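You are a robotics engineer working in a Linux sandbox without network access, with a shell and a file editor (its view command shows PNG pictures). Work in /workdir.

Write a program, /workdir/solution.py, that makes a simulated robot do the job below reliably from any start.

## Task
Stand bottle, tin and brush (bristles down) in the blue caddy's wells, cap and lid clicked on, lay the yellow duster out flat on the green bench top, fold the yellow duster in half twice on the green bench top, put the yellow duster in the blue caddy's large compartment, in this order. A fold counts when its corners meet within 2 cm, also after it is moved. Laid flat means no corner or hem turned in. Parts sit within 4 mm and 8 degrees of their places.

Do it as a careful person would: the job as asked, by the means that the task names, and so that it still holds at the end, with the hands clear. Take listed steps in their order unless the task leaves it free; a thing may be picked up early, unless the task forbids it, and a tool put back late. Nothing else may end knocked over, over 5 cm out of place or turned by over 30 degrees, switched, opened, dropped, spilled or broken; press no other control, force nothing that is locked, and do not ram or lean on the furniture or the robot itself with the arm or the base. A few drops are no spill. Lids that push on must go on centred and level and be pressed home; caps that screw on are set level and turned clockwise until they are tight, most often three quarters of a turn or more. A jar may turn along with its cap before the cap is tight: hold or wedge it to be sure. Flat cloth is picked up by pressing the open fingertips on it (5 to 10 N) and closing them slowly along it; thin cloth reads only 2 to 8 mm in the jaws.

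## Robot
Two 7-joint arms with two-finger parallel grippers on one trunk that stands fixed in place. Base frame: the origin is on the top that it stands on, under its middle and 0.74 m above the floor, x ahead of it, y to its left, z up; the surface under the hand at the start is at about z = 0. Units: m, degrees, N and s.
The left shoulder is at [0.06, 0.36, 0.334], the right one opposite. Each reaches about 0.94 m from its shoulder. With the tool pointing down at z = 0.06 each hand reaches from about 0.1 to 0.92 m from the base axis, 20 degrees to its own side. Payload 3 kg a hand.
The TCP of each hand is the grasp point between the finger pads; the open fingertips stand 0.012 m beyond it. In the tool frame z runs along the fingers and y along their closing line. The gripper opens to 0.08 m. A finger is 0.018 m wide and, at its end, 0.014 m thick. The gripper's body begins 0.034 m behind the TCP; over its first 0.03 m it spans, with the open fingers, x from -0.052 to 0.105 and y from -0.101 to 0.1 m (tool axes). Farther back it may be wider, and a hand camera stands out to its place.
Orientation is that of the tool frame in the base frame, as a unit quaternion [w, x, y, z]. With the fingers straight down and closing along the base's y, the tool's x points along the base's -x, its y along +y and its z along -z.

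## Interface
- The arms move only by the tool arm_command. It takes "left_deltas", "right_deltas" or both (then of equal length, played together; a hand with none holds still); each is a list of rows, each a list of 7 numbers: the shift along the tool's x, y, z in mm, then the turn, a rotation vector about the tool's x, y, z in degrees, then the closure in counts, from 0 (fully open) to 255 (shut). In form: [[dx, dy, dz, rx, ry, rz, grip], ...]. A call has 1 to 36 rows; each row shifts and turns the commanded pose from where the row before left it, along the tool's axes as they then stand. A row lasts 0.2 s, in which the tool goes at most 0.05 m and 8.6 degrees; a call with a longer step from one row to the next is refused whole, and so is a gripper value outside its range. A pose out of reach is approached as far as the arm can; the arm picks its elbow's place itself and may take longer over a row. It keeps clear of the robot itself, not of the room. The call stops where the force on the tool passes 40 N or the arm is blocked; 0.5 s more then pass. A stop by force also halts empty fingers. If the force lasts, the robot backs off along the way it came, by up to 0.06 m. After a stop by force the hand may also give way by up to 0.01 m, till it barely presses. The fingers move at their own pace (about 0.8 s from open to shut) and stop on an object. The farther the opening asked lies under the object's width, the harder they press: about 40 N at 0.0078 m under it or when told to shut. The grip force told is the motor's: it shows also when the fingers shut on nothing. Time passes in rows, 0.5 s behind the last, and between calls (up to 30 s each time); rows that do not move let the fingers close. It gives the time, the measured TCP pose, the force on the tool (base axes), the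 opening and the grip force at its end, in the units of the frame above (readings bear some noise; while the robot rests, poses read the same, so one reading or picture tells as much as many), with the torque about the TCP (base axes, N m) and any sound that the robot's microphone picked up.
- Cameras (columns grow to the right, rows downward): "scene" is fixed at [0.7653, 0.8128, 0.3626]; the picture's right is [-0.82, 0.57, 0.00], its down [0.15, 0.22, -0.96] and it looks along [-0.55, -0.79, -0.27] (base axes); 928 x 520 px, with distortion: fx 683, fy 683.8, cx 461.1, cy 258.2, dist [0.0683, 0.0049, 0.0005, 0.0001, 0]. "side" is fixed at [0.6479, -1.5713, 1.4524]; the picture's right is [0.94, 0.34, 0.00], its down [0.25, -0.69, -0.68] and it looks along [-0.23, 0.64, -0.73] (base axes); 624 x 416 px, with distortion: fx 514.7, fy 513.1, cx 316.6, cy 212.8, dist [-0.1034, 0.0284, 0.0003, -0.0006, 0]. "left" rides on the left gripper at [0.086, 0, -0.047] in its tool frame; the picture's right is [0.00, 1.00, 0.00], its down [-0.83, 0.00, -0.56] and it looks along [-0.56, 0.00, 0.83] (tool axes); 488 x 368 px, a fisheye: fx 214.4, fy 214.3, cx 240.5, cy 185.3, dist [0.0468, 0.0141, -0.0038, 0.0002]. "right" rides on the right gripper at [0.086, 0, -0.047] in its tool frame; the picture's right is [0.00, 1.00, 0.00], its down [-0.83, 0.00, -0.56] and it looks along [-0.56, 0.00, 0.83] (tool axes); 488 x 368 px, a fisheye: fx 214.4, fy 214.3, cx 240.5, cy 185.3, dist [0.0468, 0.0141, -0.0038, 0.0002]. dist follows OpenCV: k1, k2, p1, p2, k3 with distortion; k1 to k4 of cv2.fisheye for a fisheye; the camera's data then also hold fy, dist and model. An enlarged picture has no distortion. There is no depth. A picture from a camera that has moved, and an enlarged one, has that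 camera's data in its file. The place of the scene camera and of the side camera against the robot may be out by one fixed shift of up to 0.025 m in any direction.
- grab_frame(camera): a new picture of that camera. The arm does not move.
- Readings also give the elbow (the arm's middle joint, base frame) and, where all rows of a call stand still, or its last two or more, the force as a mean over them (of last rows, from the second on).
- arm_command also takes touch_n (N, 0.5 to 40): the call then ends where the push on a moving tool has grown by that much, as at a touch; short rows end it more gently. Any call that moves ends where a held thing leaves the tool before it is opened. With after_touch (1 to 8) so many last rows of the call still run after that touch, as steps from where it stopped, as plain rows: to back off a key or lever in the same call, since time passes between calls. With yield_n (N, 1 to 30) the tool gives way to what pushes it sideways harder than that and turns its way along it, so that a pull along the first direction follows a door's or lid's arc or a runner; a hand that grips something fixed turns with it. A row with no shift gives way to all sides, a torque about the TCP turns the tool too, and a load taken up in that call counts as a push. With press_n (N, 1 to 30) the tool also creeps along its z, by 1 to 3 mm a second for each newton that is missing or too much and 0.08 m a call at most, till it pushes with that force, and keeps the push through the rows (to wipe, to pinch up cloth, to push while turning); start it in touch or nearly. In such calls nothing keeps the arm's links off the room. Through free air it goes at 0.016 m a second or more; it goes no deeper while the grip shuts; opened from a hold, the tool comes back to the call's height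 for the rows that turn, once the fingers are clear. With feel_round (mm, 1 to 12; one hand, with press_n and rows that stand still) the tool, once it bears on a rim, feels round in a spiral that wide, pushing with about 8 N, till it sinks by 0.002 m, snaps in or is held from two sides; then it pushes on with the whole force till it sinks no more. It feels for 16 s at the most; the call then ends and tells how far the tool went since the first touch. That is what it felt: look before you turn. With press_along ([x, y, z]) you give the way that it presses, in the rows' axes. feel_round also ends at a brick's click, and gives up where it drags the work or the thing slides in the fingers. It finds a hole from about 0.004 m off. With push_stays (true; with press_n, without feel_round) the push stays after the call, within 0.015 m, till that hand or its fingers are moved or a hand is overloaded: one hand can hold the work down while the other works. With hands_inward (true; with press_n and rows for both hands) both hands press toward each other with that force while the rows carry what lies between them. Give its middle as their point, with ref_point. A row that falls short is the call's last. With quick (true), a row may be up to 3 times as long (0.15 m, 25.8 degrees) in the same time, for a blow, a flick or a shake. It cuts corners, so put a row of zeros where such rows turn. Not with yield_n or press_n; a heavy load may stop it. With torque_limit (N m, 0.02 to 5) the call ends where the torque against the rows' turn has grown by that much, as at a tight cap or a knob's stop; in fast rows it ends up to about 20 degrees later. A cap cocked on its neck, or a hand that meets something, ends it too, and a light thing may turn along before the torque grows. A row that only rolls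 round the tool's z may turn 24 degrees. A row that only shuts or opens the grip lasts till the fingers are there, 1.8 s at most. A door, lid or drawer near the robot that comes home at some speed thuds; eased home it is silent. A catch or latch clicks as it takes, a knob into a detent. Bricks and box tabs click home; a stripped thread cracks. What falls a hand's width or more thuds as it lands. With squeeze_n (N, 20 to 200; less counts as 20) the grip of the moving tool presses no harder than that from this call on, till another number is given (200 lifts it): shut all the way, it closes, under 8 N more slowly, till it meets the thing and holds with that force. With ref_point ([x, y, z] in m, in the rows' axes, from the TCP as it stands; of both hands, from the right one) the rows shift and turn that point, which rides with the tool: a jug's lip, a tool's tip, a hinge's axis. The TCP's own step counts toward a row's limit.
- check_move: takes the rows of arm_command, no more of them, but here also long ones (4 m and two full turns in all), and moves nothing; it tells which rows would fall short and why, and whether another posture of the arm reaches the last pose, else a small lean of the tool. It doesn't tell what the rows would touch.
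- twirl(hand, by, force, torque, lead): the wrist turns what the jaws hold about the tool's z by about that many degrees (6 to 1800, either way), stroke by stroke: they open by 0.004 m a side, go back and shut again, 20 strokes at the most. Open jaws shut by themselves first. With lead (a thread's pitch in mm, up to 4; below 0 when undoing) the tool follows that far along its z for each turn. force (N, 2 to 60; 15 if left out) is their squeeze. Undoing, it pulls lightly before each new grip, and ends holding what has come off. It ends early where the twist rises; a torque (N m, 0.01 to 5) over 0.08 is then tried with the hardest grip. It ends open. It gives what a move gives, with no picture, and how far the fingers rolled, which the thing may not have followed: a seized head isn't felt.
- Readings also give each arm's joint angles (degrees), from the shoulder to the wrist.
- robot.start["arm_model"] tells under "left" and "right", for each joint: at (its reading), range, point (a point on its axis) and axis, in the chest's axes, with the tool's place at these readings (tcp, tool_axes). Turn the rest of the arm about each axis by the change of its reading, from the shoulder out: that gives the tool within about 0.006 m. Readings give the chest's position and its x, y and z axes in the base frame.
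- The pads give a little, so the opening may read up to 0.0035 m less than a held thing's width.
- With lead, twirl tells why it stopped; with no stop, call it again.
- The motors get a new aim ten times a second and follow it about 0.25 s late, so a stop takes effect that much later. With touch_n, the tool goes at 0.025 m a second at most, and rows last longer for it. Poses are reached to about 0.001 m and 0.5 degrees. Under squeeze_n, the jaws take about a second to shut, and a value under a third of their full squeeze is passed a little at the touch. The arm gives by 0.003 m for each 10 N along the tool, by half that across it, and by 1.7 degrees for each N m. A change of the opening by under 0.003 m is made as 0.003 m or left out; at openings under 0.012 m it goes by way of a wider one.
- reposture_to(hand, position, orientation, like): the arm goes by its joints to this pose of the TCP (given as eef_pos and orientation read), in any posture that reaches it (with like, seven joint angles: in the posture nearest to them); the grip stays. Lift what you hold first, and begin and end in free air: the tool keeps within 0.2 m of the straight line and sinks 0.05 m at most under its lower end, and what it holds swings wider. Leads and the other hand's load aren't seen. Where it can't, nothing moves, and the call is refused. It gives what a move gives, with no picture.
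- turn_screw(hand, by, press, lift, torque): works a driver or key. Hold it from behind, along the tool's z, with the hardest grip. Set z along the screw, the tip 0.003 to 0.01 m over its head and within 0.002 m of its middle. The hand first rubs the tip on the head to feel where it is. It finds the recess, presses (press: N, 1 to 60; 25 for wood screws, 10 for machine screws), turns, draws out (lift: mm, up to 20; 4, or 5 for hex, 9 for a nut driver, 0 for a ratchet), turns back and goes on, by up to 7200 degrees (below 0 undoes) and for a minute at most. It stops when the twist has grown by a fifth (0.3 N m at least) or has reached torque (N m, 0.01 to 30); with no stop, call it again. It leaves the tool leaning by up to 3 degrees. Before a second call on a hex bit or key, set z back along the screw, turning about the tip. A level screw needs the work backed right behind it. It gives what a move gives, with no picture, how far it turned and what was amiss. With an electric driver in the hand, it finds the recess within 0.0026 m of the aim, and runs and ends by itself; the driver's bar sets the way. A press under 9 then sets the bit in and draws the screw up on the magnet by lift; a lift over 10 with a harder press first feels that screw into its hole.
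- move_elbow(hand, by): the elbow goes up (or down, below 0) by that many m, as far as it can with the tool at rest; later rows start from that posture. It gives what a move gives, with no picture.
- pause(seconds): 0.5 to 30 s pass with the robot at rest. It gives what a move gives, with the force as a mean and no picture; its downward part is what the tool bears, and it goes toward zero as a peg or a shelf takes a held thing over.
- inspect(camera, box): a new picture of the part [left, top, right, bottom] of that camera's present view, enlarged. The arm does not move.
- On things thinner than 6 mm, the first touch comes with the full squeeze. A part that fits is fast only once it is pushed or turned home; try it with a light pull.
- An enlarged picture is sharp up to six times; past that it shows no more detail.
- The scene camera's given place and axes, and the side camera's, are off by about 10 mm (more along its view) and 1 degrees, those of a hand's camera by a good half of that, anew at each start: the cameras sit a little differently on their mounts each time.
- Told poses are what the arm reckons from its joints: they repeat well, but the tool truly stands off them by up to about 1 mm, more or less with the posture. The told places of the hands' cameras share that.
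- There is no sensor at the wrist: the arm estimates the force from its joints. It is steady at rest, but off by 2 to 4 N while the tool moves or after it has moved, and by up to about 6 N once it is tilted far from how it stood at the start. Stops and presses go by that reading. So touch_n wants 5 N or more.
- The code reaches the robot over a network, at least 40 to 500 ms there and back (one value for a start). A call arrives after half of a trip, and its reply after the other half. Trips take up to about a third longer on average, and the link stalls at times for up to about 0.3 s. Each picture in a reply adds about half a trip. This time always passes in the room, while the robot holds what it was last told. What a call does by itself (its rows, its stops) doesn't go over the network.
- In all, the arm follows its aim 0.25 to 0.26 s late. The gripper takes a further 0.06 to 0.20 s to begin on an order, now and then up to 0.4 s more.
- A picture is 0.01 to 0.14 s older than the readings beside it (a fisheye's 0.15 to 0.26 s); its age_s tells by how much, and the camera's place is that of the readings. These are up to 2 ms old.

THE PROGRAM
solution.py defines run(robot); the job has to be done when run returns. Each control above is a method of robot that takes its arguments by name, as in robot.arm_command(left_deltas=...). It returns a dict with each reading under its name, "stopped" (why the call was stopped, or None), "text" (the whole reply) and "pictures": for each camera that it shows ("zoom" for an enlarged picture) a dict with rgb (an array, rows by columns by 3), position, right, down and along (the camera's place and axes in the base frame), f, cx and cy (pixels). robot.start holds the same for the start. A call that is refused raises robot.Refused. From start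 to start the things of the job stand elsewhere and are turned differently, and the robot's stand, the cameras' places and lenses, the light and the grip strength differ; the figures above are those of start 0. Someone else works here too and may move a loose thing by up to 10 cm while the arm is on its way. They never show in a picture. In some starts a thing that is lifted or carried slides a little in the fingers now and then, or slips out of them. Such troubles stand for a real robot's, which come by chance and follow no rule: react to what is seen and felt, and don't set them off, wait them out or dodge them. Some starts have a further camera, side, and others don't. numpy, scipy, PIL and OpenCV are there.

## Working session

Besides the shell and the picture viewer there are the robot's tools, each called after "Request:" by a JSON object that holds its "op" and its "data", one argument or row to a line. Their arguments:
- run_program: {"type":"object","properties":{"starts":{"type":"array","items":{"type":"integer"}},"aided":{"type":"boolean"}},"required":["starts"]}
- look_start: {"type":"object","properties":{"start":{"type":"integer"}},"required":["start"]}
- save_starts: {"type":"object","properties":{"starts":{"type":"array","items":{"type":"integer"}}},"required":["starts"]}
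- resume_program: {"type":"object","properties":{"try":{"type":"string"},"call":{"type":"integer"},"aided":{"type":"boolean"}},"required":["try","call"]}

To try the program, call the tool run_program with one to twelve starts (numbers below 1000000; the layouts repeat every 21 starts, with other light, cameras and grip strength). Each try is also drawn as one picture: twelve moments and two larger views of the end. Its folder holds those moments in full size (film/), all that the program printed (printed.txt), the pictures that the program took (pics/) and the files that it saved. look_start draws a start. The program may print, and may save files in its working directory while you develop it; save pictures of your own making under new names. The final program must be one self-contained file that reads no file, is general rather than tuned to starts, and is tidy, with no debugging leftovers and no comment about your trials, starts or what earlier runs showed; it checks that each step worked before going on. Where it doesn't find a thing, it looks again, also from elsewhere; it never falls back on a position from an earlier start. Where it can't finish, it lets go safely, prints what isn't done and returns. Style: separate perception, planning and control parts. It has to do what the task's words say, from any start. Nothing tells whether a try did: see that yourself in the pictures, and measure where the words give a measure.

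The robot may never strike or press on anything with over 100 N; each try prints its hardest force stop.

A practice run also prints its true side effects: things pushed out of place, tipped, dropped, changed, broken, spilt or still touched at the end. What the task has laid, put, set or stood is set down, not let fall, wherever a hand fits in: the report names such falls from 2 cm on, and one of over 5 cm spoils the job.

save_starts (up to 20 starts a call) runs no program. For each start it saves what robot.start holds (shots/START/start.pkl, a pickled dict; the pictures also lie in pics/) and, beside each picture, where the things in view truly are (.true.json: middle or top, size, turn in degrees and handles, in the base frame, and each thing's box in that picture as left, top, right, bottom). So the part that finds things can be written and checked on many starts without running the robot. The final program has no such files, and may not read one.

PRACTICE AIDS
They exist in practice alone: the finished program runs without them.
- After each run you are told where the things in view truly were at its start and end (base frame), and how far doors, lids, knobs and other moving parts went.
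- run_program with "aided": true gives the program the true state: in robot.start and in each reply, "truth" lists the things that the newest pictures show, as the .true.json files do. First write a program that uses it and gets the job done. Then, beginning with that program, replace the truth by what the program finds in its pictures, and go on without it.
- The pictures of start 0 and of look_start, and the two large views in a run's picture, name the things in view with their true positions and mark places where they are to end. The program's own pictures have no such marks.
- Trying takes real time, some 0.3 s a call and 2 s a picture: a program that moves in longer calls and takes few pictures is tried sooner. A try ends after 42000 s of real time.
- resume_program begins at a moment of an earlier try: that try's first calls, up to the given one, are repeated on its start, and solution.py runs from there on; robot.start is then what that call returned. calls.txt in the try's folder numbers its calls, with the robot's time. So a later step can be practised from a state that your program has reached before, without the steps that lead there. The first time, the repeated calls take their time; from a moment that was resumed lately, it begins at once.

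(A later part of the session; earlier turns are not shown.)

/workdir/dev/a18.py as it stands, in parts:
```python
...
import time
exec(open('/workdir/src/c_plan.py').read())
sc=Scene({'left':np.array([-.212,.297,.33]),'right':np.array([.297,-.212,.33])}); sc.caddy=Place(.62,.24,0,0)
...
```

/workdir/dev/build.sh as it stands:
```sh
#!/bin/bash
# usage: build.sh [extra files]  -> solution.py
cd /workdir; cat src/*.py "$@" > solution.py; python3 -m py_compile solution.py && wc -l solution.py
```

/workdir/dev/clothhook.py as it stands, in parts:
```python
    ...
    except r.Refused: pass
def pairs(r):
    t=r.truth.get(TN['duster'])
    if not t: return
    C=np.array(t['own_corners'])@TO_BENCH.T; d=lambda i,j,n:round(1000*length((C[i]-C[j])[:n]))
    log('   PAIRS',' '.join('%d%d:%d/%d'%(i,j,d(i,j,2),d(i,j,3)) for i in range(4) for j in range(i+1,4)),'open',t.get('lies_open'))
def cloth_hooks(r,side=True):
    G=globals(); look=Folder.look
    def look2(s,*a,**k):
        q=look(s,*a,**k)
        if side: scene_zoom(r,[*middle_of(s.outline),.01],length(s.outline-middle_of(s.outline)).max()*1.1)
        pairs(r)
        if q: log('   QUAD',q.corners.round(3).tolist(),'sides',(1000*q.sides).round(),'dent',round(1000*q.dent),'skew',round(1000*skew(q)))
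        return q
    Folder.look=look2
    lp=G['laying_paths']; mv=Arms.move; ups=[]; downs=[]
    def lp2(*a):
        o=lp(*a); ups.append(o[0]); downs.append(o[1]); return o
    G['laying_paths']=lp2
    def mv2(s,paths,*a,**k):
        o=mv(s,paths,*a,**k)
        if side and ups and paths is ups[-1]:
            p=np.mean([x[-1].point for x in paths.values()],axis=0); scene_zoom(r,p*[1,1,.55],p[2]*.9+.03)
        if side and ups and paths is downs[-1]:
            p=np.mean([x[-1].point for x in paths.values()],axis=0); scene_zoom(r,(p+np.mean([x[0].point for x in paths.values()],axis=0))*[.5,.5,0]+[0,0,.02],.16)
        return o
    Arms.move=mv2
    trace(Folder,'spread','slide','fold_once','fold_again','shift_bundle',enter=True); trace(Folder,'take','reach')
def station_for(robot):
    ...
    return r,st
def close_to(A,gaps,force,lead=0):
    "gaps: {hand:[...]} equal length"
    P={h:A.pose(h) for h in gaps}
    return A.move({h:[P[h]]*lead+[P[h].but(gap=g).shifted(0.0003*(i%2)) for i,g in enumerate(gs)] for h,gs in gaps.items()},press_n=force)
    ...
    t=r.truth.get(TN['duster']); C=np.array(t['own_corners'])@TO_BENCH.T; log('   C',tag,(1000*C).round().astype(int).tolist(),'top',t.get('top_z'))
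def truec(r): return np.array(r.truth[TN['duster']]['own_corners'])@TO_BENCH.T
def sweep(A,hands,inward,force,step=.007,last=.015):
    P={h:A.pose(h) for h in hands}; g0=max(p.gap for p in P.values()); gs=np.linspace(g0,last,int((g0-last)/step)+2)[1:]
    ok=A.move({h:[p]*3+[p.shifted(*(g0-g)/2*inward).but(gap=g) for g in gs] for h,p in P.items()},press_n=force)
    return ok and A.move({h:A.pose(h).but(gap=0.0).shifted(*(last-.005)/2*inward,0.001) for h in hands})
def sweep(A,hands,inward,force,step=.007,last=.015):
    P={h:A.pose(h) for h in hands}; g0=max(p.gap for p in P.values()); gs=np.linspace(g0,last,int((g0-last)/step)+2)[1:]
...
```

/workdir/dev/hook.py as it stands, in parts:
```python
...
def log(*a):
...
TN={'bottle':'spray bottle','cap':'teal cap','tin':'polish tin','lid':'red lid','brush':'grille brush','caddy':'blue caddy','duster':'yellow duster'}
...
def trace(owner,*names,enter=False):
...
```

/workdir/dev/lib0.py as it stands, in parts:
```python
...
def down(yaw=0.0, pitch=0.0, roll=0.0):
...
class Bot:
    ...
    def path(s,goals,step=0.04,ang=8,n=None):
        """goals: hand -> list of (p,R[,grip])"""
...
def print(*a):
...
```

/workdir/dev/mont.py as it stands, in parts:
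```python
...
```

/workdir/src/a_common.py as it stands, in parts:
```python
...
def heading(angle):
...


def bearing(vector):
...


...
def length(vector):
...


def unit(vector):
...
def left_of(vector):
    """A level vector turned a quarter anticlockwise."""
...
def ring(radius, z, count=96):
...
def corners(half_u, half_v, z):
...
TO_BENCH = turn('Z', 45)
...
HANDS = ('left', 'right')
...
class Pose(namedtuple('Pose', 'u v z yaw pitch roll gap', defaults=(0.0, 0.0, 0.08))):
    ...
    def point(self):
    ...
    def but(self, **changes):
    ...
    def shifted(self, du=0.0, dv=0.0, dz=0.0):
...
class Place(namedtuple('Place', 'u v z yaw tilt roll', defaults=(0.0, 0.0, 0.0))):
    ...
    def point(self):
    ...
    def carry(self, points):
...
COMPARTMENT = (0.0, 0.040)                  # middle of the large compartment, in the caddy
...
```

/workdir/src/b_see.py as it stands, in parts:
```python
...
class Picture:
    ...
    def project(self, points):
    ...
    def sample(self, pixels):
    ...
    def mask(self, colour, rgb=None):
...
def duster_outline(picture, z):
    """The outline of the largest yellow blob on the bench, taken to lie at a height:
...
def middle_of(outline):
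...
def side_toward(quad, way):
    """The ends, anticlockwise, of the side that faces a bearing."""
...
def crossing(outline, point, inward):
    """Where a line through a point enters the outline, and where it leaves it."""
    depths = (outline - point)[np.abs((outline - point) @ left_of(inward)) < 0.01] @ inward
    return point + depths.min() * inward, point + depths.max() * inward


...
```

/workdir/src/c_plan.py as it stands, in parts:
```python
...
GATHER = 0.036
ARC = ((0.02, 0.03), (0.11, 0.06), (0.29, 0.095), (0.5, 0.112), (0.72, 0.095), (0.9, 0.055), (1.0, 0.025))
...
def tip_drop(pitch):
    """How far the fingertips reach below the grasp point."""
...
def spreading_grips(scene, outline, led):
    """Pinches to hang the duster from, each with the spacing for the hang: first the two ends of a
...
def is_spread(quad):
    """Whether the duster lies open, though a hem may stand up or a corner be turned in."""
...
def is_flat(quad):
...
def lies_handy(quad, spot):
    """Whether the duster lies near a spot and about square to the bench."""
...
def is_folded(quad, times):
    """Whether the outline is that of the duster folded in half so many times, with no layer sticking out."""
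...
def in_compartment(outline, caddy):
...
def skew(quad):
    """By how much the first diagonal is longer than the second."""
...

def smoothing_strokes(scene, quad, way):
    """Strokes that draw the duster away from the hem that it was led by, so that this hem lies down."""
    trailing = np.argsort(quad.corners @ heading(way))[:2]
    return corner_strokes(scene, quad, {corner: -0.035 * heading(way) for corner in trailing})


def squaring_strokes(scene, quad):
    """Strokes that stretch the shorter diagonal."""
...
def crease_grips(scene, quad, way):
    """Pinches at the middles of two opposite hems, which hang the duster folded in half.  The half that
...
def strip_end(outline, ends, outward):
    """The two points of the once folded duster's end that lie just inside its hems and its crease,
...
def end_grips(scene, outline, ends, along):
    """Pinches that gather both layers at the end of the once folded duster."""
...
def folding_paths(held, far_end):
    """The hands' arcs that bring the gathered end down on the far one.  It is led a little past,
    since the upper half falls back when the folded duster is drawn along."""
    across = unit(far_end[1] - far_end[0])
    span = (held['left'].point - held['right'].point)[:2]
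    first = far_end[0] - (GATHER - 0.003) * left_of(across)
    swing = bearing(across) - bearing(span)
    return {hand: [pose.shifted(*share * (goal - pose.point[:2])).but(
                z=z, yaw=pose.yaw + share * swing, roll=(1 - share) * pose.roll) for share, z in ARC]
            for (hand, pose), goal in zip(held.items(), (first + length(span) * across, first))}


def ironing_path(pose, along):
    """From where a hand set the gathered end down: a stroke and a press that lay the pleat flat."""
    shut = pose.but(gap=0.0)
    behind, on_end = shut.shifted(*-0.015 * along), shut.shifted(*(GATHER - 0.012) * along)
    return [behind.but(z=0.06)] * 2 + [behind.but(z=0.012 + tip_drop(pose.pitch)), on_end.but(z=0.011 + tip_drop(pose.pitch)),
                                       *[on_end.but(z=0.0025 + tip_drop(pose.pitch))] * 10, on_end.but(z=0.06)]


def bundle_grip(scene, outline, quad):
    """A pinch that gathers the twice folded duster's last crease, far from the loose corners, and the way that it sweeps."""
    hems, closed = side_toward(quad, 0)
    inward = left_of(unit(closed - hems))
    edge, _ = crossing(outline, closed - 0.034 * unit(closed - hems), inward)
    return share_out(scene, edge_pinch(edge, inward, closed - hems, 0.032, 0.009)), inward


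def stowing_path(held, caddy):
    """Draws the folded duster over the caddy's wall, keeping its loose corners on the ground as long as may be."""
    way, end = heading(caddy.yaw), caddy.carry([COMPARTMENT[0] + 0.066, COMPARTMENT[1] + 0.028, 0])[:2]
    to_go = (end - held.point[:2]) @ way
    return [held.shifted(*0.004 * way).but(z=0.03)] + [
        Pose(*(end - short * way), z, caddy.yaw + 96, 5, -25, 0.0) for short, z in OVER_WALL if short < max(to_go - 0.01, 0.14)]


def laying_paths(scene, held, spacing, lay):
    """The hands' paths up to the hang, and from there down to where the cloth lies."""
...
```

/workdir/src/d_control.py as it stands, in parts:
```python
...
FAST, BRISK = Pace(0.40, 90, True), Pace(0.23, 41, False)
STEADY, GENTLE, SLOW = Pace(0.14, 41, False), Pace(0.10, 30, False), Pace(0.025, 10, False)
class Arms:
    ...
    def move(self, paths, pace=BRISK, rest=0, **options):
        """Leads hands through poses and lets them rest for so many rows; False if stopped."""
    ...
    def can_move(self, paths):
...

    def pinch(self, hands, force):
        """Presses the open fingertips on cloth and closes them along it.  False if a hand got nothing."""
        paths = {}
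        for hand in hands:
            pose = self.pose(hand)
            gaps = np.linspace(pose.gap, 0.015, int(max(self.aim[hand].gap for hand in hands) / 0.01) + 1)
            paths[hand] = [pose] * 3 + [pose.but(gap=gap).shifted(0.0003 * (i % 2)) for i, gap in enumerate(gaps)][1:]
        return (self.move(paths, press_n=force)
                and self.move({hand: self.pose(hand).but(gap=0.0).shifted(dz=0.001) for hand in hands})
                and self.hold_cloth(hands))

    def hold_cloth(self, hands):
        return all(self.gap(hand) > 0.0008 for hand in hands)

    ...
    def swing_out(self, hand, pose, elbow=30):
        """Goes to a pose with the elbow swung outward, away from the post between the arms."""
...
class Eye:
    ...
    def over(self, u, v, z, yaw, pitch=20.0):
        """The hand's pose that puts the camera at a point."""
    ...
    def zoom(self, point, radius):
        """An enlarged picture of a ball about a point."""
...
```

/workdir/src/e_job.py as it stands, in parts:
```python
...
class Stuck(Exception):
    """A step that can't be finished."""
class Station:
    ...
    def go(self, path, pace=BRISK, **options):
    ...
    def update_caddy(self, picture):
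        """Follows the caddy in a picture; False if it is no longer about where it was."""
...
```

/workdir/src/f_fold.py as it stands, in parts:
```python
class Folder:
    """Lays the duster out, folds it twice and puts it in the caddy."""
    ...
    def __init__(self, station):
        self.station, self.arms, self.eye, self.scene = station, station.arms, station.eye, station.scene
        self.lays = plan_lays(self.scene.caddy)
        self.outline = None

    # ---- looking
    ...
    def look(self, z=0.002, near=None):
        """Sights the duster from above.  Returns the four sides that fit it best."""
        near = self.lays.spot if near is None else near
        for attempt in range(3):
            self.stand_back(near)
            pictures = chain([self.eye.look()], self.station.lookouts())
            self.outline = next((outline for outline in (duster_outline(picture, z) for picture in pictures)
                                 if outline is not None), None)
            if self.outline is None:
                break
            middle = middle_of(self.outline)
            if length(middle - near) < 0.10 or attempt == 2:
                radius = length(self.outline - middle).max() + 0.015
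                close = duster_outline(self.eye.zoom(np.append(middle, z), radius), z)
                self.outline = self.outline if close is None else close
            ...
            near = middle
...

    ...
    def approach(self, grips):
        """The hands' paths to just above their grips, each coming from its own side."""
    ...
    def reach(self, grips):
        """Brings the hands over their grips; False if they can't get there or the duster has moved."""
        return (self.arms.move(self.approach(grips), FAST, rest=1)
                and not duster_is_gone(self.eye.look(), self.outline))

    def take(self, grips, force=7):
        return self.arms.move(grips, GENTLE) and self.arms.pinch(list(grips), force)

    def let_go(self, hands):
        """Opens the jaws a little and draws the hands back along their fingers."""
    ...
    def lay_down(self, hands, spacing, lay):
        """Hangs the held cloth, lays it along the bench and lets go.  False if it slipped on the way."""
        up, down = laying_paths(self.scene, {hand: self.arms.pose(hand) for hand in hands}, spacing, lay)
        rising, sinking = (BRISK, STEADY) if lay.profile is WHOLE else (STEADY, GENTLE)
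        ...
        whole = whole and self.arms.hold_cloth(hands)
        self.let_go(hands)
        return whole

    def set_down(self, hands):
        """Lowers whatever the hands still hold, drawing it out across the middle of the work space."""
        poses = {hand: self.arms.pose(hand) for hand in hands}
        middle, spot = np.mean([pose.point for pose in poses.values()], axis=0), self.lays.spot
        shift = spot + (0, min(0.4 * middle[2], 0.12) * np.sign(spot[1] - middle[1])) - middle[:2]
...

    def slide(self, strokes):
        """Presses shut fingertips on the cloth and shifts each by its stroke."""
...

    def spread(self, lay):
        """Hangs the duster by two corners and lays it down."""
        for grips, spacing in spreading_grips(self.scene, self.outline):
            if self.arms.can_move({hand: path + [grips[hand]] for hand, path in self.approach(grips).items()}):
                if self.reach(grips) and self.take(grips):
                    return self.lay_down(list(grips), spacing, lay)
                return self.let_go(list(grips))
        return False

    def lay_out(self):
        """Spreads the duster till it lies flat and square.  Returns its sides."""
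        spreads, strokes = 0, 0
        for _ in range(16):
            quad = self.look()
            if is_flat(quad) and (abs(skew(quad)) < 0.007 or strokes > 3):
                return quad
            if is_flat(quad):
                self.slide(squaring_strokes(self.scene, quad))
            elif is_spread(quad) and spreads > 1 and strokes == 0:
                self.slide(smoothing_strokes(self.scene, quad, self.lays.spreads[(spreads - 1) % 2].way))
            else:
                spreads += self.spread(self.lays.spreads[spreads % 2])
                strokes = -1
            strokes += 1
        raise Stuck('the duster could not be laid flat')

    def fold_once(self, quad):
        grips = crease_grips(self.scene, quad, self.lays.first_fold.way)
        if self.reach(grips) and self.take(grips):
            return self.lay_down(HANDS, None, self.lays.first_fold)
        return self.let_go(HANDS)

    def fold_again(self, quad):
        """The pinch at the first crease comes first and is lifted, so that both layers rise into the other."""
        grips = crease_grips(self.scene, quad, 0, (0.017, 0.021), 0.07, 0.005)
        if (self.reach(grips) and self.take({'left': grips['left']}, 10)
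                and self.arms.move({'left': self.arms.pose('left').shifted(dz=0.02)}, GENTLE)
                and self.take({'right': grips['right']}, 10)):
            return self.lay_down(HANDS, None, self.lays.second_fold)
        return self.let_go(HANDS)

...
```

```bash
cd /workdir; python3 - <<'E'
p='src/c_plan.py'; s=open(p).read()
s=s.replace("COMPARTMENT[1] + 0.028","COMPARTMENT[1] + 0.032")
s=s.replace('''    swing = bearing(across) - bearing(span)
    return {hand: [pose.shifted(*share * (goal - pose.point[:2])).but(
                z=z, yaw=pose.yaw + share * swing, roll=(1 - share) * pose.roll) for share, z in ARC]
            for (hand, pose), goal in zip(held.items(), (first + length(span) * across, first))}
''','''    goals, swing = {'right': first, 'left': first + length(span) * across}, bearing(across) - bearing(span)
    return {hand: [pose.shifted(*share * (goals[hand] - pose.point[:2])).but(
                z=z, yaw=pose.yaw + share * swing, roll=(1 - share) * pose.roll) for share, z in ARC]
            for hand, pose in held.items()}
''')
a=s.index("def ironing_path"); b=s.index("def bundle_grip")
s=s[:a]+'''def ironing_path(pose, along):
    """From where a hand set the gathered end down: it opens to give the pleat room, then strokes and presses it flat."""
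    opening = [pose.shifted(*gap / 2 * along).but(gap=gap) for gap in (0.015, 0.03, 0.045)]
    behind, on_end = (pose.shifted(*way * along).but(gap=0.0, z=tip_drop(pose.pitch)) for way in (-0.015, GATHER - 0.012))
    return [*opening, opening[-1].but(z=0.06), behind.but(z=0.06), behind.but(z=0.06), behind.shifted(dz=0.012),
            on_end.shifted(dz=0.011), *[on_end.shifted(dz=0.0025)] * 10, on_end.but(z=0.06)]


'''+s[b:]
open(p,'w').write(s)

p='src/b_see.py'; s=open(p).read()
s=s.replace('''    depths = (outline - point)[np.abs((outline - point) @ left_of(inward)) < 0.01] @ inward
''','''    aside = np.abs((outline - point) @ left_of(inward))
    depths = (outline - point)[aside < aside.min() + 0.01] @ inward
''')
s+='''

def cloth_lies_at(picture, point, radius):
    """Whether the duster covers much of a spot on the bench."""
    spot = np.vstack([ring(share * radius, 0.002, 16) for share in (0.3, 0.7, 1.0)]) + np.append(point, 0)
    return picture.mask('yellow', picture.sample(picture.project(spot)[None])).mean() > 0.3
'''
open(p,'w').write(s)

p='src/d_control.py'; s=open(p).read()
a=s.index("    def pinch("); b=s.index("    def hold_cloth")
s=s[:a]+'''    def pinch(self, hands, force, sweep=(0.0, 0.0)):
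        """Presses the open fingertips on cloth and closes them along it; with `sweep`, one finger stays
        where it is while the other closes that way.  False if a hand got nothing."""
        paths, sweep = {}, np.array(sweep)
        for hand in hands:
            pose = self.pose(hand)
            gaps = np.linspace(pose.gap, 0.015, int(max(self.aim[hand].gap for hand in hands) / 0.009) + 1)
            paths[hand] = [pose] * 3 + [pose.but(gap=gap).shifted(*(pose.gap - gap) / 2 * sweep).shifted(0.0003 * (i % 2))
                                        for i, gap in enumerate(gaps)][1:]
        self.move(paths, press_n=force)
        self.move({hand: self.pose(hand).but(gap=0.0).shifted(*0.005 * sweep, 0.001) for hand in hands})
        return all(self.gap(hand) < 0.014 for hand in hands) and self.hold_cloth(hands)

'''+s[b:]
open(p,'w').write(s)

p='src/f_fold.py'; s=open(p).read()
s=s.replace("        self.outline = None\n","        self.outline, self.led = None, np.zeros(2)\n")
s=s.replace('''        return (self.arms.move(self.approach(grips), FAST, rest=1)
                and not''','''        return (grips is not None and self.arms.move(self.approach(grips), FAST, rest=1)
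                and not''')
s=s.replace('''    def take(self, grips, force=7):
        return self.arms.move(grips, GENTLE) and self.arms.pinch(list(grips), force)
''','''    def take(self, grips, force=7, **options):
        """Pinches the duster; where that fails the hands are drawn clear again."""
        return self.reach(grips) and (self.arms.move(grips, GENTLE) and self.arms.pinch(list(grips), force, **options)
                                      or self.let_go(list(grips)))

    def held(self, hands):
        return {hand: self.arms.pose(hand) for hand in hands}
''')
s=s.replace("laying_paths(self.scene, {hand: self.arms.pose(hand) for hand in hands}, spacing, lay)","laying_paths(self.scene, self.held(hands), spacing, lay)")
s=s.replace("        poses = {hand: self.arms.pose(hand) for hand in hands}\n        middle,","        poses = self.held(hands)\n        middle,")
s=s.replace('''        self.let_go(hands)
        return whole
''','''        self.let_go(hands)
        self.led = heading(lay.way)
        return whole
''')
a=s.index("    def spread(")
s=s[:a]+'''    def spread(self, lay):
        """Hangs the duster by two corners and lays it down."""
        for grips, spacing in spreading_grips(self.scene, self.outline, self.led):
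            if self.arms.can_move({hand: path + [grips[hand]] for hand, path in self.approach(grips).items()}):
                return self.take(grips) and self.lay_down(list(grips), spacing, lay)
        return False

    def lay_out(self):
        """Spreads the duster till it lies flat and square.  Returns its sides."""
        spreads, strokes = 0, 0
        for _ in range(16):
            quad = self.look()
            flat = is_flat(quad) and lies_handy(quad, self.lays.spot)
            if flat and (abs(skew(quad)) < 0.007 or strokes > 3):
                return quad
            if flat:
                self.slide(squaring_strokes(self.scene, quad))
            elif is_spread(quad) and spreads > 1 and strokes == 0:
                self.slide(smoothing_strokes(self.scene, quad, self.led))
            else:
                spreads += self.spread(self.lays.spreads[spreads % 2])
                strokes = -1
            strokes += 1
        raise Stuck('the duster could not be laid flat')

    def fold_once(self, quad):
        """Lifts the duster by the middles of two hems, so that it hangs in half, and lays it down."""
        return self.take(crease_grips(self.scene, quad, self.lays.fold.way)) and self.lay_down(HANDS, None, self.lays.fold)

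    def fold_again(self):
        """Carries one end of the once folded duster over to the other."""
        for _ in range(3):
            quad = self.look(0.004)
            if not is_folded(quad, 1):
                break
            near, far = np.array(side_toward(quad, 0)), np.array(side_toward(quad, 180)[::-1])
            along = unit((far - near).sum(axis=0))
            if not self.take(end_grips(self.scene, self.outline, near, along), 9, sweep=along):
                continue
            held, far_end = self.held(HANDS), strip_end(self.outline, far, along)
            if not self.lift_end(held, folding_paths(held, far_end), along):
                continue
            outline = duster_outline(self.eye.zoom(np.append(far.mean(axis=0), 0.003), 0.11), 0.003)
            paths = folding_paths(held, far_end if outline is None else strip_end(outline, far, along))
            whole = self.arms.move({hand: path[-2:] for hand, path in paths.items()}, STEADY) and self.arms.hold_cloth(HANDS)
            self.arms.move({hand: ironing_path(pose, along) for hand, pose in self.held(HANDS).items()}, GENTLE)
            return whole
        return False

    def lift_end(self, held, paths, along):
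        """Takes the gathered end most of the way over, or lays it back if a layer stays behind."""
        lifted = self.arms.move({hand: path[:2] for hand, path in paths.items()}, GENTLE, rest=2)
        behind = paths['right'][1].point[:2] - 0.03 * along
        if lifted and self.arms.hold_cloth(HANDS) and not cloth_lies_at(self.eye.look(), behind, 0.012):
            if self.arms.move({hand: path[2:-2] for hand, path in paths.items()}, STEADY, rest=2):
                return True
        self.arms.move({hand: pose.shifted(*-0.01 * along).but(z=0.025) for hand, pose in held.items()}, GENTLE)
        self.arms.move({hand: ironing_path(pose, -along) for hand, pose in self.held(HANDS).items()}, GENTLE)
        return False

    def stow(self):
        """Draws the twice folded duster into the caddy by its last crease."""
        quad = self.look(0.009)
        for _ in range(3):
            if not is_folded(quad, 2):
                break
            self.station.update_caddy(self.eye.look())
            if in_compartment(self.outline, self.scene.caddy):
                return True
            grips, inward = bundle_grip(self.scene, self.outline, quad)
            if self.take(grips, 8, sweep=inward):
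                self.arms.move({'right': stowing_path(self.arms.pose('right'), self.scene.caddy)}, GENTLE)
                self.let_go(['right'])
                quad = self.look(0.012, self.scene.caddy.carry([*COMPARTMENT, 0])[:2])
            else:
                quad = self.look(0.009)
        return False

    def put_away(self):
        for _ in range(6):
            if self.fold_once(self.lay_out()) and self.fold_again() and self.stow():
                return
        raise Stuck('the duster could not be folded and put in the caddy')
'''
s=s.replace("        near = self.lays.spot if near is None else near\n","        if near is None:\n            near = self.lays.spot if self.outline is None else middle_of(self.outline)\n")
open(p,'w').write(s)
p='src/c_plan.py'; s=open(p).read()
s=s.replace('''def smoothing_strokes(scene, quad, way):''','''def smoothing_strokes(scene, quad, led):''').replace("quad.corners @ heading(way))[:2]","quad.corners @ led)[:2]").replace("-0.035 * heading(way) for corner","-0.035 * led for corner")
open(p,'w').write(s)
E
sed -n 1,45p src/f_fold.py; cat dev/x30.py dev/x27.py dev/cl.sh
```

```text
class Folder:
    """Lays the duster out, folds it twice and puts it in the caddy."""
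    ASIDE = Pose(0.10, 0.54, 0.22, -35)

    def __init__(self, station):
        self.station, self.arms, self.eye, self.scene = station, station.arms, station.eye, station.scene
        self.lays = plan_lays(self.scene.caddy)
        self.outline, self.led = None, np.zeros(2)

    # ---- looking

    def stand_back(self, near):
        """Takes the left hand aside and the right hand's camera over a point, with both elbows up."""
        poses = {'left': self.ASIDE, 'right': self.eye.over(*near, 0.40, min(135, self.scene.easy_yaw(np.append(near, 0))))}
        paths = {}
        for hand, pose in poses.items():
            here = self.arms.pose(hand)
            paths[hand] = [here if here.z > 0.1 else here.shifted(*-0.03 * heading(here.yaw)).but(z=0.12), pose]
        arrived = self.arms.move(paths, FAST, rest=2)
        for hand, pose in poses.items():
            if not (arrived and self.arms.elbow_is_up(hand)):
                self.arms.swing_out(hand, pose, 10)

    def look(self, z=0.002, near=None):
        """Sights the duster from above.  Returns the four sides that fit it best."""
        if near is None:
            near = self.lays.spot if self.outline is None else middle_of(self.outline)
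        for attempt in range(3):
            self.stand_back(near)
            pictures = chain([self.eye.look()], self.station.lookouts())
            self.outline = next((outline for outline in (duster_outline(picture, z) for picture in pictures)
                                 if outline is not None), None)
            if self.outline is None:
                break
            middle = middle_of(self.outline)
            if length(middle - near) < 0.10 or attempt == 2:
                radius = length(self.outline - middle).max() + 0.015
                close = duster_outline(self.eye.zoom(np.append(middle, z), radius), z)
                self.outline = self.outline if close is None else close
                return fit_quad(self.outline)
            near = middle
        raise Stuck('the duster was not found')

    # ---- the moves that the steps are made of

def run(robot):
    try:
        r,st=station_for(robot); cloth_hooks(r)
        f=Folder(st); f.arms.swing_out('left',f.ASIDE,10); q=f.lay_out()
        if not f.fold_once(q): return
        q=f.look(.004,f.lays.spot+(0,.05))
        if not f.fold_again(q): return
        q=f.look(.009)
        if not f.shift_bundle(q,f.lays.tidying): return
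        q=f.look(.009)
        if not f.shift_bundle(q,f.lays.stowing): return
        q=f.look(.012,st.scene.caddy.carry([*COMPARTMENT,0])[:2])
    except Exception: log(traceback.format_exc()); print('crash')
def run(robot):
    r=Spy(robot); G=globals()
    trace(G,'see_parts','track_caddy','calibrate'); trace(Packer,'pack','approach','pick','seat','carry','put_by','is_seated',enter=True)
    try:
        st=Station(r); st.get_ready(); p=Packer(st)
        for n in PARTS:
            try: p.pack(n)
            except Stuck as e: log('STUCK',e); print(e)
    except Exception: log(traceback.format_exc()); print('crash')
#!/bin/bash
# cloth log view: cl.sh run [from] [to]
sed -e 's/  */ /g; s/\b0\.\([0-9]\)/.\1/g; s/ gf \([0-9]*\) q/ g\1 q/; s/\[ /[/g; s/ \]/]/g' runs/$1/log.txt | grep -v "grab_frame$\|inspect$\|check ok$\| T bottle\| T tin\| T cap\| T lid\| T brush\| T caddy" | sed -n "${2:-1},${3:-100000}p" | cut -c1-${4:-175}
```

```bash
cd /workdir; cp dev/clothhook.py dev/clothhook_old.py; python3 - <<'E'
s=open('dev/clothhook.py').read()
a=s.index("def close_to")
s=s[:a]
s=s.replace("        pairs(r)\n","        if r.truth: rel(r)\n")
s=s.replace("        return q\n    Folder.look=look2","""        if corner and is_folded(q,2):
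            c=q.corners[0]+(.015,.015); s.station.go(s.eye.over(*c,.20,s.arms.aim['right'].yaw),rest=2); p=s.eye.zoom(np.append(c,.01),.06)
            pickle.dump((p.__dict__,q.corners,truec(r) if r.truth else None,a[0] if a else 0),open('corner%d.pkl'%r.n,'wb'))
        return q
    Folder.look=look2""").replace("def cloth_hooks(r,side=True):","def cloth_hooks(r,side=True,corner=True):")
s=s.replace("trace(Folder,'spread','slide','fold_once','fold_again','shift_bundle',enter=True); trace(Folder,'take','reach')","trace(Folder,'spread','slide','fold_once','fold_again','stow','take','lift_end',enter=True); trace(G,'strip_end','cloth_lies_at','duster_is_gone','in_compartment')")
s+='''def truec(r): return np.array(r.truth[TN['duster']]['own_corners'])@TO_BENCH.T
def rel(r,tag=''):
    C=truec(r); d=C-C.mean(axis=0); D=length(C[:,None]-C[None])
    if D.max()<.1: log('   REL',tag,(1000*d).T.round().astype(int).tolist(),'at',C.mean(axis=0).round(3),'max3',round(1000*D.max()),'max2',round(1000*length(C[:,None,:2]-C[None,:,:2]).max()))
    else: log('   C',tag,(1000*C).round().astype(int).tolist(),'open',r.truth[TN['duster']].get('lies_open'),'top',r.truth[TN['duster']].get('top_z'))
'''
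open('dev/clothhook.py','w').write(s)
E
cat > dev/x30.py <<'E'
def run(robot):
    try:
        r,st=station_for(robot); cloth_hooks(r,False)
        f=Folder(st); f.arms.swing_out('left',f.ASIDE,10)
        f.fold_once(f.lay_out()) and f.fold_again() and f.stow()
    except Exception: log(traceback.format_exc()); print('crash')
E
bash dev/build.sh dev/hook.py dev/clothhook.py dev/x30.py
```

```text
1609 solution.py
```

Request:
{"op": "run_program", "data": {
  "starts": [10,11],
  "aided": true
}}

```text
start 10: the program ran to its end; ended at 146 s after 88 calls; force stops 0; side effects: none; picture: runs/057_start10/film.png
truly, at the start (base frame, m): spray bottle middle [0.02, 0.147, 0.051], turned 135.0 degrees; polish tin middle [0.105, 0.183, 0.025], turned 135.0 degrees; grille brush middle [0.208, 0.286, 0.025], turned 135.0 degrees; teal cap middle [0.078, 0.104, 0.02], turned 135.0 degrees; red lid middle [0.161, 0.239, 0.014], turned 135.0 degrees; yellow duster middle [0.354, -0.015, 0.019], its own corners [[0.332, -0.123, 0.001], [0.287, -0.022, 0.001], [0.302, -0.011, 0.013], [0.46, -0.025, 0.001]], 25% lying open; green bench top top [0.248, -0.177, 0.0], turned 135.0 degrees; blue caddy's large compartment top [0.636, -0.24, 0.004], turned 135.0 degrees; blue caddy middle [0.608, -0.269, 0.013], turned 135.0 degrees
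truly, at the end (base frame, m): spray bottle middle [0.02, 0.147, 0.051], turned 135.0 degrees; polish tin middle [0.105, 0.183, 0.025], turned 135.0 degrees; grille brush middle [0.208, 0.286, 0.025], turned 135.0 degrees; teal cap middle [0.078, 0.104, 0.02], turned 135.0 degrees; red lid middle [0.161, 0.239, 0.014], turned 135.0 degrees; yellow duster middle [0.636, -0.243, 0.008], its own corners [[0.545, -0.251, 0.019], [0.536, -0.228, 0.017], [0.534, -0.228, 0.007], [0.534, -0.232, 0.006]], 27% lying open; green bench top top [0.248, -0.177, 0.0], turned 135.0 degrees; blue caddy's large compartment top [0.636, -0.24, 0.004], turned 135.0 degrees; blue caddy middle [0.608, -0.269, 0.013], turned 135.0 degrees; panel kit board middle [0.405, -0.238, -0.186], turned 135.0 degrees; care kit board middle [0.126, 0.204, 0.004], turned 135.0 degrees

start 11: the program ran to its end; ended at 330 s after 173 calls; force stops 1, the hardest at 40 N; side effects: none; picture: runs/057_start11/film.png
truly, at the start (base frame, m): spray bottle middle [0.005, 0.155, 0.051], turned 130.0 degrees; polish tin middle [0.092, 0.184, 0.025], turned 130.0 degrees; grille brush middle [0.204, 0.278, 0.025], turned 130.0 degrees; teal cap middle [0.058, 0.108, 0.02], turned 130.0 degrees; red lid middle [0.153, 0.235, 0.014], turned 130.0 degrees; yellow duster middle [0.354, -0.015, 0.019], its own corners [[0.332, -0.123, 0.001], [0.287, -0.022, 0.001], [0.302, -0.011, 0.013], [0.46, -0.025, 0.001]], 25% lying open; green bench top top [0.248, -0.177, 0.0], turned 135.0 degrees; blue caddy's large compartment top [0.636, -0.24, 0.004], turned 135.0 degrees; blue caddy middle [0.608, -0.269, 0.013], turned 135.0 degrees
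truly, at the end (base frame, m): spray bottle middle [0.005, 0.155, 0.051], turned 130.0 degrees; polish tin middle [0.092, 0.184, 0.025], turned 130.0 degrees; grille brush middle [0.204, 0.278, 0.025], turned 130.0 degrees; teal cap middle [0.058, 0.108, 0.02], turned 130.0 degrees; red lid middle [0.153, 0.235, 0.014], turned 130.0 degrees; yellow duster middle [0.424, -0.031, 0.003], its own corners [[0.627, -0.032, 0.001], [0.443, -0.205, 0.001], [0.243, -0.011, 0.001], [0.416, 0.167, 0.001]], 90% lying open; green bench top top [0.248, -0.177, 0.0], turned 135.0 degrees; blue caddy's large compartment top [0.636, -0.24, 0.004], turned 135.0 degrees; blue caddy middle [0.608, -0.269, 0.013], turned 135.0 degrees; care kit board middle [0.115, 0.203, 0.004], turned 130.0 degrees; panel kit board middle [0.405, -0.238, -0.186], turned 135.0 degrees
crash
```

```bash
cd /workdir; for d in runs/057*; do echo == $d; bash dev/cl.sh $(basename $d) | grep -v " #\|T duster" | cut -c1-170; done
```

```text
== runs/057_start10
 C [[322, 148, 1], [218, 187, 1], [221, 206, 13], [343, 308, 1]] open .25 top .068
 QUAD [[.153, .236], [.321, .148], [.341, .307], [.232, .339]] sides [189. 160. 114. 129.] dent 57 skew -10
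>> spread (., ([.3189 .395], 90, ((.2900, .3300), (.2800, .2850), (.2350, .2250), (.1000, .0800), (.0370, .0250), (.0000, .0165)), 0))
>> take (., {right:(.3279, .1644, .0174, 106.8567, 10, .0000, .0500), left:(.3240, .3025, .0167, -121.4237, -5, .0000, .0500)})
 = duster_is_gone [] False
<< take True
<< spread True
 C [[460, 419, 1], [464, 133, 1], [169, 128, 1], [175, 410, 3]] open .94 top .017
 QUAD [[.169, .128], [.461, .135], [.455, .419], [.174, .408]] sides [292. 284. 281. 279.] dent 6 skew 11
>> spread (., ([.3189 .13], -90, ((.2900, .3300), (.2800, .2850), (.2350, .2250), (.1000, .0800), (.0370, .0250), (.0000, .0165)), 0))
>> take (., {right:(.4204, .1457, .0179, 181.2068, -15, .0000, .0500), left:(.2090, .1413, .0167, 1.2068, 5, .0000, .0500)})
 = duster_is_gone [] False
<< take True
<< spread True
 C [[473, 394, 1], [464, 105, 1], [176, 110, 1], [180, 393, 1]] open .95 top .015
 QUAD [[.172, .112], [.469, .111], [.47, .393], [.18, .39]] sides [298. 282. 290. 278.] dent 7 skew 8
>> slide (., {right:((.4446, .3689, .0160, 180.0000, 0, .0000, .0000), [-0. .035]), left:((.2052, .3658, .0167, .0000, 5, .0000, .0000), [-0. .035])})
<< slide None
 C [[473, 429, 1], [471, 134, 1], [176, 135, 1], [181, 429, 1]] open .98 top .008
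 QUAD [[.176, .136], [.469, .135], [.469, .428], [.18, .426]] sides [293. 293. 289. 291.] dent 4 skew 4
>> fold_once (., ([[.1759 .1357] [.4691 .1351] [.4691 .428] [.1802 .4263]], [.2932 .293 .2889 .2907], .0038))
>> take (., {right:(.4481, .2785, .0160, 180.1112, 0, .0000, .0400), left:(.1990, .2780, .0167, .1112, 5, .0000, .0400)})
 = duster_is_gone [] False
<< take True
<< fold_once True
>> fold_again (.)
 C [[471, 195, 1], [465, 194, 2], [168, 195, 5], [173, 193, 4]] open .51 top .01
 QUAD [[.168, .195], [.467, .196], [.467, .34], [.172, .338]] sides [299. 144. 295. 143.] dent 3 skew 5
 = strip_end [] [[.4668 .2139] [.4679 .3275]]
>> take (., {right:(.4518, .2138, .0187, 90.2759, 5, -2.7000, .0420), left:(.4529, .3274, .0187, -89.7241, -5, 2.7000, .0420)}, 9)
 = duster_is_gone [] False
<< take True
 = strip_end [] [[.1659 .2127] [.1694 .3276]]
>> lift_end (., {left:(.4354, .3258, .0143, -89.7725, -4.6911, 2.4517, .0000), right:(.4339, .2145, .0143, 90.2157, 4.8587, -2.6452, .0000)}, {left:((.4307, .3257, .0300,
 = cloth_lies_at [] False
<< lift_end True
 = strip_end [] [[.1637 .2137] [.1686 .3247]]
<< fold_again True
>> stow (.)
 REL [[3, -3, -3, 3], [-3, -1, 4, 1], [7, 1, -4, -4]] at [.162 .194 .006] max3 14 max2 9
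 QUAD [[.159, .194], [.309, .189], [.309, .336], [.165, .338]] sides [150. 147. 145. 144.] dent 4 skew 0
 = in_compartment [] False
>> take (., {right:(.2982, .3021, .0210, 89.8710, 0, -2.7000, .0380)}, 8)
 = duster_is_gone [] False
<< take True
 REL [[17, -6, -7, -4], [-6, 4, 2, 0], [7, 5, -5, -6]] at [.546 .214 .012] max3 28 max2 25
 QUAD [[.54, .216], [.693, .207], [.696, .342], [.554, .359]] sides [153. 136. 143. 143.] dent 9 skew -5
 = in_compartment [] True
<< stow True
== runs/057_start11
 C [[322, 148, 1], [218, 187, 1], [221, 206, 13], [343, 308, 1]] open .25 top .068
 QUAD [[.155, .235], [.323, .148], [.342, .308], [.234, .339]] sides [189. 161. 113. 130.] dent 58 skew -10
>> spread (., ([.32 .395], 90, ((.2900, .3300), (.2800, .2850), (.2350, .2250), (.1000, .0800), (.0370, .0250), (.0000, .0165)), 0))
>> take (., {right:(.3295, .1644, .0174, 106.9849, 10, .0000, .0500), left:(.3250, .3026, .0167, -120.4995, -5, .0000, .0500)})
 = duster_is_gone [] False
<< take True
<< spread True
 C [[459, 408, 1], [470, 145, 1], [175, 127, 1], [175, 409, 4]] open .93 top .022
 QUAD [[.176, .129], [.469, .146], [.449, .417], [.176, .407]] sides [293. 271. 273. 278.] dent 7 skew 4
>> spread (., ([.32 .13], -90, ((.2900, .3300), (.2800, .2850), (.2350, .2250), (.1000, .0800), (.0370, .0250), (.0000, .0165)), 0))
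>> take (., {right:(.4281, .1559, .0179, 183.3693, -15, .0000, .0500), left:(.2157, .1434, .0167, 3.3693, 5, .0000, .0500)})
 = duster_is_gone [] False
<< take True
<< spread True
 C [[481, 366, 1], [459, 101, 1], [175, 126, 12], [186, 374, 1]] open .87 top .024
 QUAD [[.173, .122], [.467, .106], [.479, .365], [.187, .371]] sides [294. 259. 292. 250.] dent 10 skew 5
>> spread (., ([.32 .395], 90, ((.2900, .3300), (.2800, .2850), (.2350, .2250), (.1000, .0800), (.0370, .0250), (.0000, .0165)), 0))
>> take (., {right:(.4388, .3531, .0160, 178.5583, 0, .0000, .0500), left:(.2268, .3585, .0167, -1.4417, 5, .0000, .0500)})
 = duster_is_gone [] False
<< take True
<< spread True
 C [[462, 416, 6], [453, 123, 1], [158, 134, 1], [177, 415, 1]] open .97 top .015
 QUAD [[.16, .136], [.452, .125], [.463, .417], [.172, .414]] sides [292. 292. 291. 278.] dent 7 skew 10
>> slide (., {right:((.4273, .1497, .0179, 180.0000, -15, .0000, .0000), [-0. -.035]), left:((.1855, .1596, .0167, .0000, 5, .0000, .0000), [-0. -.035])})
 STOP stopped in row 5 (right hand): the force on the tool passed its limit at 40 N (the readings are from
<< slide None
 C [[462, 416, 6], [453, 124, 1], [158, 133, 1], [177, 415, 1]] open .97 top .015
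 QUAD [[.16, .135], [.453, .126], [.463, .416], [.172, .413]] sides [293. 290. 291. 279.] dent 7 skew 12
>> spread (., ([.32 .13], -90, ((.2900, .3300), (.2800, .2850), (.2350, .2250), (.1000, .0800), (.0370, .0250), (.0000, .0165)), 0))
>> take (., {right:(.4125, .1387, .0179, 178.0441, -15, .0000, .0500), left:(.1999, .1460, .0167, -1.9559, 5, .0000, .0500)})
 = duster_is_gone [] False
<< take True
<< spread True
 C [[469, 395, 1], [464, 109, 1], [177, 108, 5], [173, 380, 1]] open .94 top .015
 QUAD [[.175, .11], [.47, .114], [.467, .394], [.173, .376]] sides [295. 279. 295. 266.] dent 13 skew 11
>> slide (., {right:((.4421, .3692, .0160, 180.0000, 0, .0000, .0000), [-0. .035]), left:((.1992, .3528, .0167, .0000, 5, .0000, .0000), [-0. .035])})
<< slide None
 C [[469, 431, 1], [477, 139, 1], [182, 129, 2], [174, 419, 1]] open .98 top .01
 QUAD [[.182, .132], [.476, .139], [.467, .428], [.176, .416]] sides [295. 289. 291. 284.] dent 6 skew 3
>> spread (., ([.32 .395], 90, ((.2900, .3300), (.2800, .2850), (.2350, .2250), (.1000, .0800), (.0370, .0250), (.0000, .0165)), 0))
>> take (., {right:(.4272, .4147, .0160, 182.4234, 0, .0000, .0500), left:(.2161, .4058, .0167, 2.4234, 5, .0000, .0500)})
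 = duster_is_gone [] False
<< take True
<< spread True
 C [[465, 421, 2], [469, 163, 1], [172, 158, 1], [178, 414, 1]] open .92 top .015
 QUAD [[.174, .144], [.47, .15], [.466, .419], [.173, .411]] sides [296. 268. 293. 267.] dent 9 skew 7
>> slide (., {left:((.1991, .1676, .0167, .0000, 5, .0000, .0000), [-0. -.035]), right:((.4436, .1735, .0174, 180.0000, -10, .0000, .0000), [-0. -.035])})
<< slide None
 C [[469, 394, 1], [470, 132, 1], [173, 127, 1], [175, 388, 1]] open .95 top .013
 QUAD [[.176, .113], [.471, .119], [.468, .393], [.176, .386]] sides [295. 274. 292. 273.] dent 6 skew 7
>> spread (., ([.32 .13], -90, ((.2900, .3300), (.2800, .2850), (.2350, .2250), (.1000, .0800), (.0370, .0250), (.0000, .0165)), 0))
>> take (., {right:(.4300, .1300, .0179, 181.1739, -15, .0000, .0500), left:(.2153, .1256, .0167, 1.1739, 5, .0000, .0500)})
 = duster_is_gone [] False
 STOP stopped in row 8 (left hand): the held thing left the tool; the commanded pose is now the measured o
<< take True
<< spread True
 C [[473, 366, 1], [455, 125, 1], [177, 139, 1], [177, 366, 1]] open .84 top .019
 QUAD [[.173, .113], [.462, .109], [.472, .363], [.179, .364]] sides [289. 255. 293. 251.] dent 6 skew 10
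>> spread (., ([.32 .395], 90, ((.2900, .3300), (.2800, .2850), (.2350, .2250), (.1000, .0800), (.0370, .0250), (.0000, .0165)), 0))
>> take (., {right:(.4324, .3515, .0160, 179.9714, 0, .0000, .0500), left:(.2195, .3516, .0167, -.0286, 5, .0000, .0500)})
 = duster_is_gone [] False
<< take True
<< spread True
 C [[465, 421, 4], [456, 146, 1], [173, 163, 1], [177, 414, 1]] open .89 top .018
 QUAD [[.172, .149], [.464, .147], [.466, .42], [.171, .412]] sides [292. 273. 295. 263.] dent 11 skew 4
>> slide (., {right:((.4384, .1706, .0174, 180.0000, -10, .0000, .0000), [-0. -.035]), left:((.1982, .1731, .0167, .0000, 5, .0000, .0000), [-0. -.035])})
<< slide None
 C [[470, 392, 1], [448, 101, 1], [173, 129, 1], [174, 386, 2]] open .93 top .014
 QUAD [[.173, .115], [.458, .11], [.469, .389], [.173, .381]] sides [285. 280. 296. 266.] dent 14 skew 9
>> spread (., ([.32 .13], -90, ((.2900, .3300), (.2800, .2850), (.2350, .2250), (.1000, .0800), (.0370, .0250), (.0000, .0165)), 0))
>> take (., {right:(.4083, .1165, .0179, 177.4918, -15, .0000, .0500), left:(.2139, .1250, .0167, -2.5082, 5, .0000, .0500)})
 = duster_is_gone [] False
<< take True
<< spread True
 C [[470, 383, 1], [453, 134, 1], [188, 124, 1], [173, 366, 1]] open .88 top .021
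 QUAD [[.182, .111], [.47, .118], [.469, .381], [.174, .363]] sides [288. 263. 295. 252.] dent 7 skew 10
>> spread (., ([.32 .395], 90, ((.2900, .3300), (.2800, .2850), (.2350, .2250), (.1000, .0800), (.0370, .0250), (.0000, .0165)), 0))
>> take (., {right:(.4296, .3667, .0160, 183.5476, 0, .0000, .0500), left:(.2148, .3533, .0167, 3.5476, 5, .0000, .0500)})
 = duster_is_gone [] False
<< take True
<< spread True
 C [[465, 419, 1], [459, 165, 1], [175, 162, 1], [177, 413, 1]] open .88 top .015
 QUAD [[.171, .151], [.464, .152], [.468, .414], [.172, .412]] sides [293. 262. 296. 262.] dent 6 skew 6
>> slide (., {left:((.1969, .1738, .0167, .0000, 5, .0000, .0000), [-0. -.035]), right:((.4376, .1752, .0174, 180.0000, -10, .0000, .0000), [-0. -.035])})
<< slide None
 C [[467, 393, 1], [460, 129, 1], [173, 129, 1], [173, 389, 1]] open .91 top .014
 QUAD [[.171, .117], [.464, .118], [.465, .391], [.173, .385]] sides [293. 273. 292. 268.] dent 9 skew 8
>> spread (., ([.32 .13], -90, ((.2900, .3300), (.2800, .2850), (.2350, .2250), (.1000, .0800), (.0370, .0250), (.0000, .0165)), 0))
>> take (., {right:(.4228, .1295, .0179, 180.1348, -15, .0000, .0500), left:(.2108, .1290, .0167, .1348, 5, .0000, .0500)})
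 = duster_is_gone [] False
<< take True
<< spread True
 C [[475, 365, 1], [448, 123, 1], [182, 139, 2], [177, 361, 1]] open .85 top .019
 QUAD [[.171, .118], [.462, .1], [.473, .364], [.179, .359]] sides [291. 264. 294. 241.] dent 7 skew 6
>> spread (., ([.32 .395], 90, ((.2900, .3300), (.2800, .2850), (.2350, .2250), (.1000, .0800), (.0370, .0250), (.0000, .0165)), 0))
>> take (., {right:(.4333, .3511, .0160, 180.9433, 0, .0000, .0500), left:(.2193, .3476, .0167, .9433, 5, .0000, .0500)})
 = duster_is_gone [] False
<< take True
<< spread True
Traceback (most recent call last):
 File "solution.py", line 1608, in run
 f.fold_once(f.lay_out()) and f.fold_again() and f.stow()
 ~~~~~~~~~^^
 File "solution.py", line 1439, in lay_out
 raise Stuck('the duster could not be laid flat')
<run_path>.Stuck: the duster could not be laid flat
```

```bash
cd /workdir; ls runs/057_start11/pics/*zoom.png | wc -l; python3 dev/mont.py my/m1.png 400 5 $(ls runs/057_start11/pics/*zoom.png | sed -n '4,18p')
```

```text
19
```

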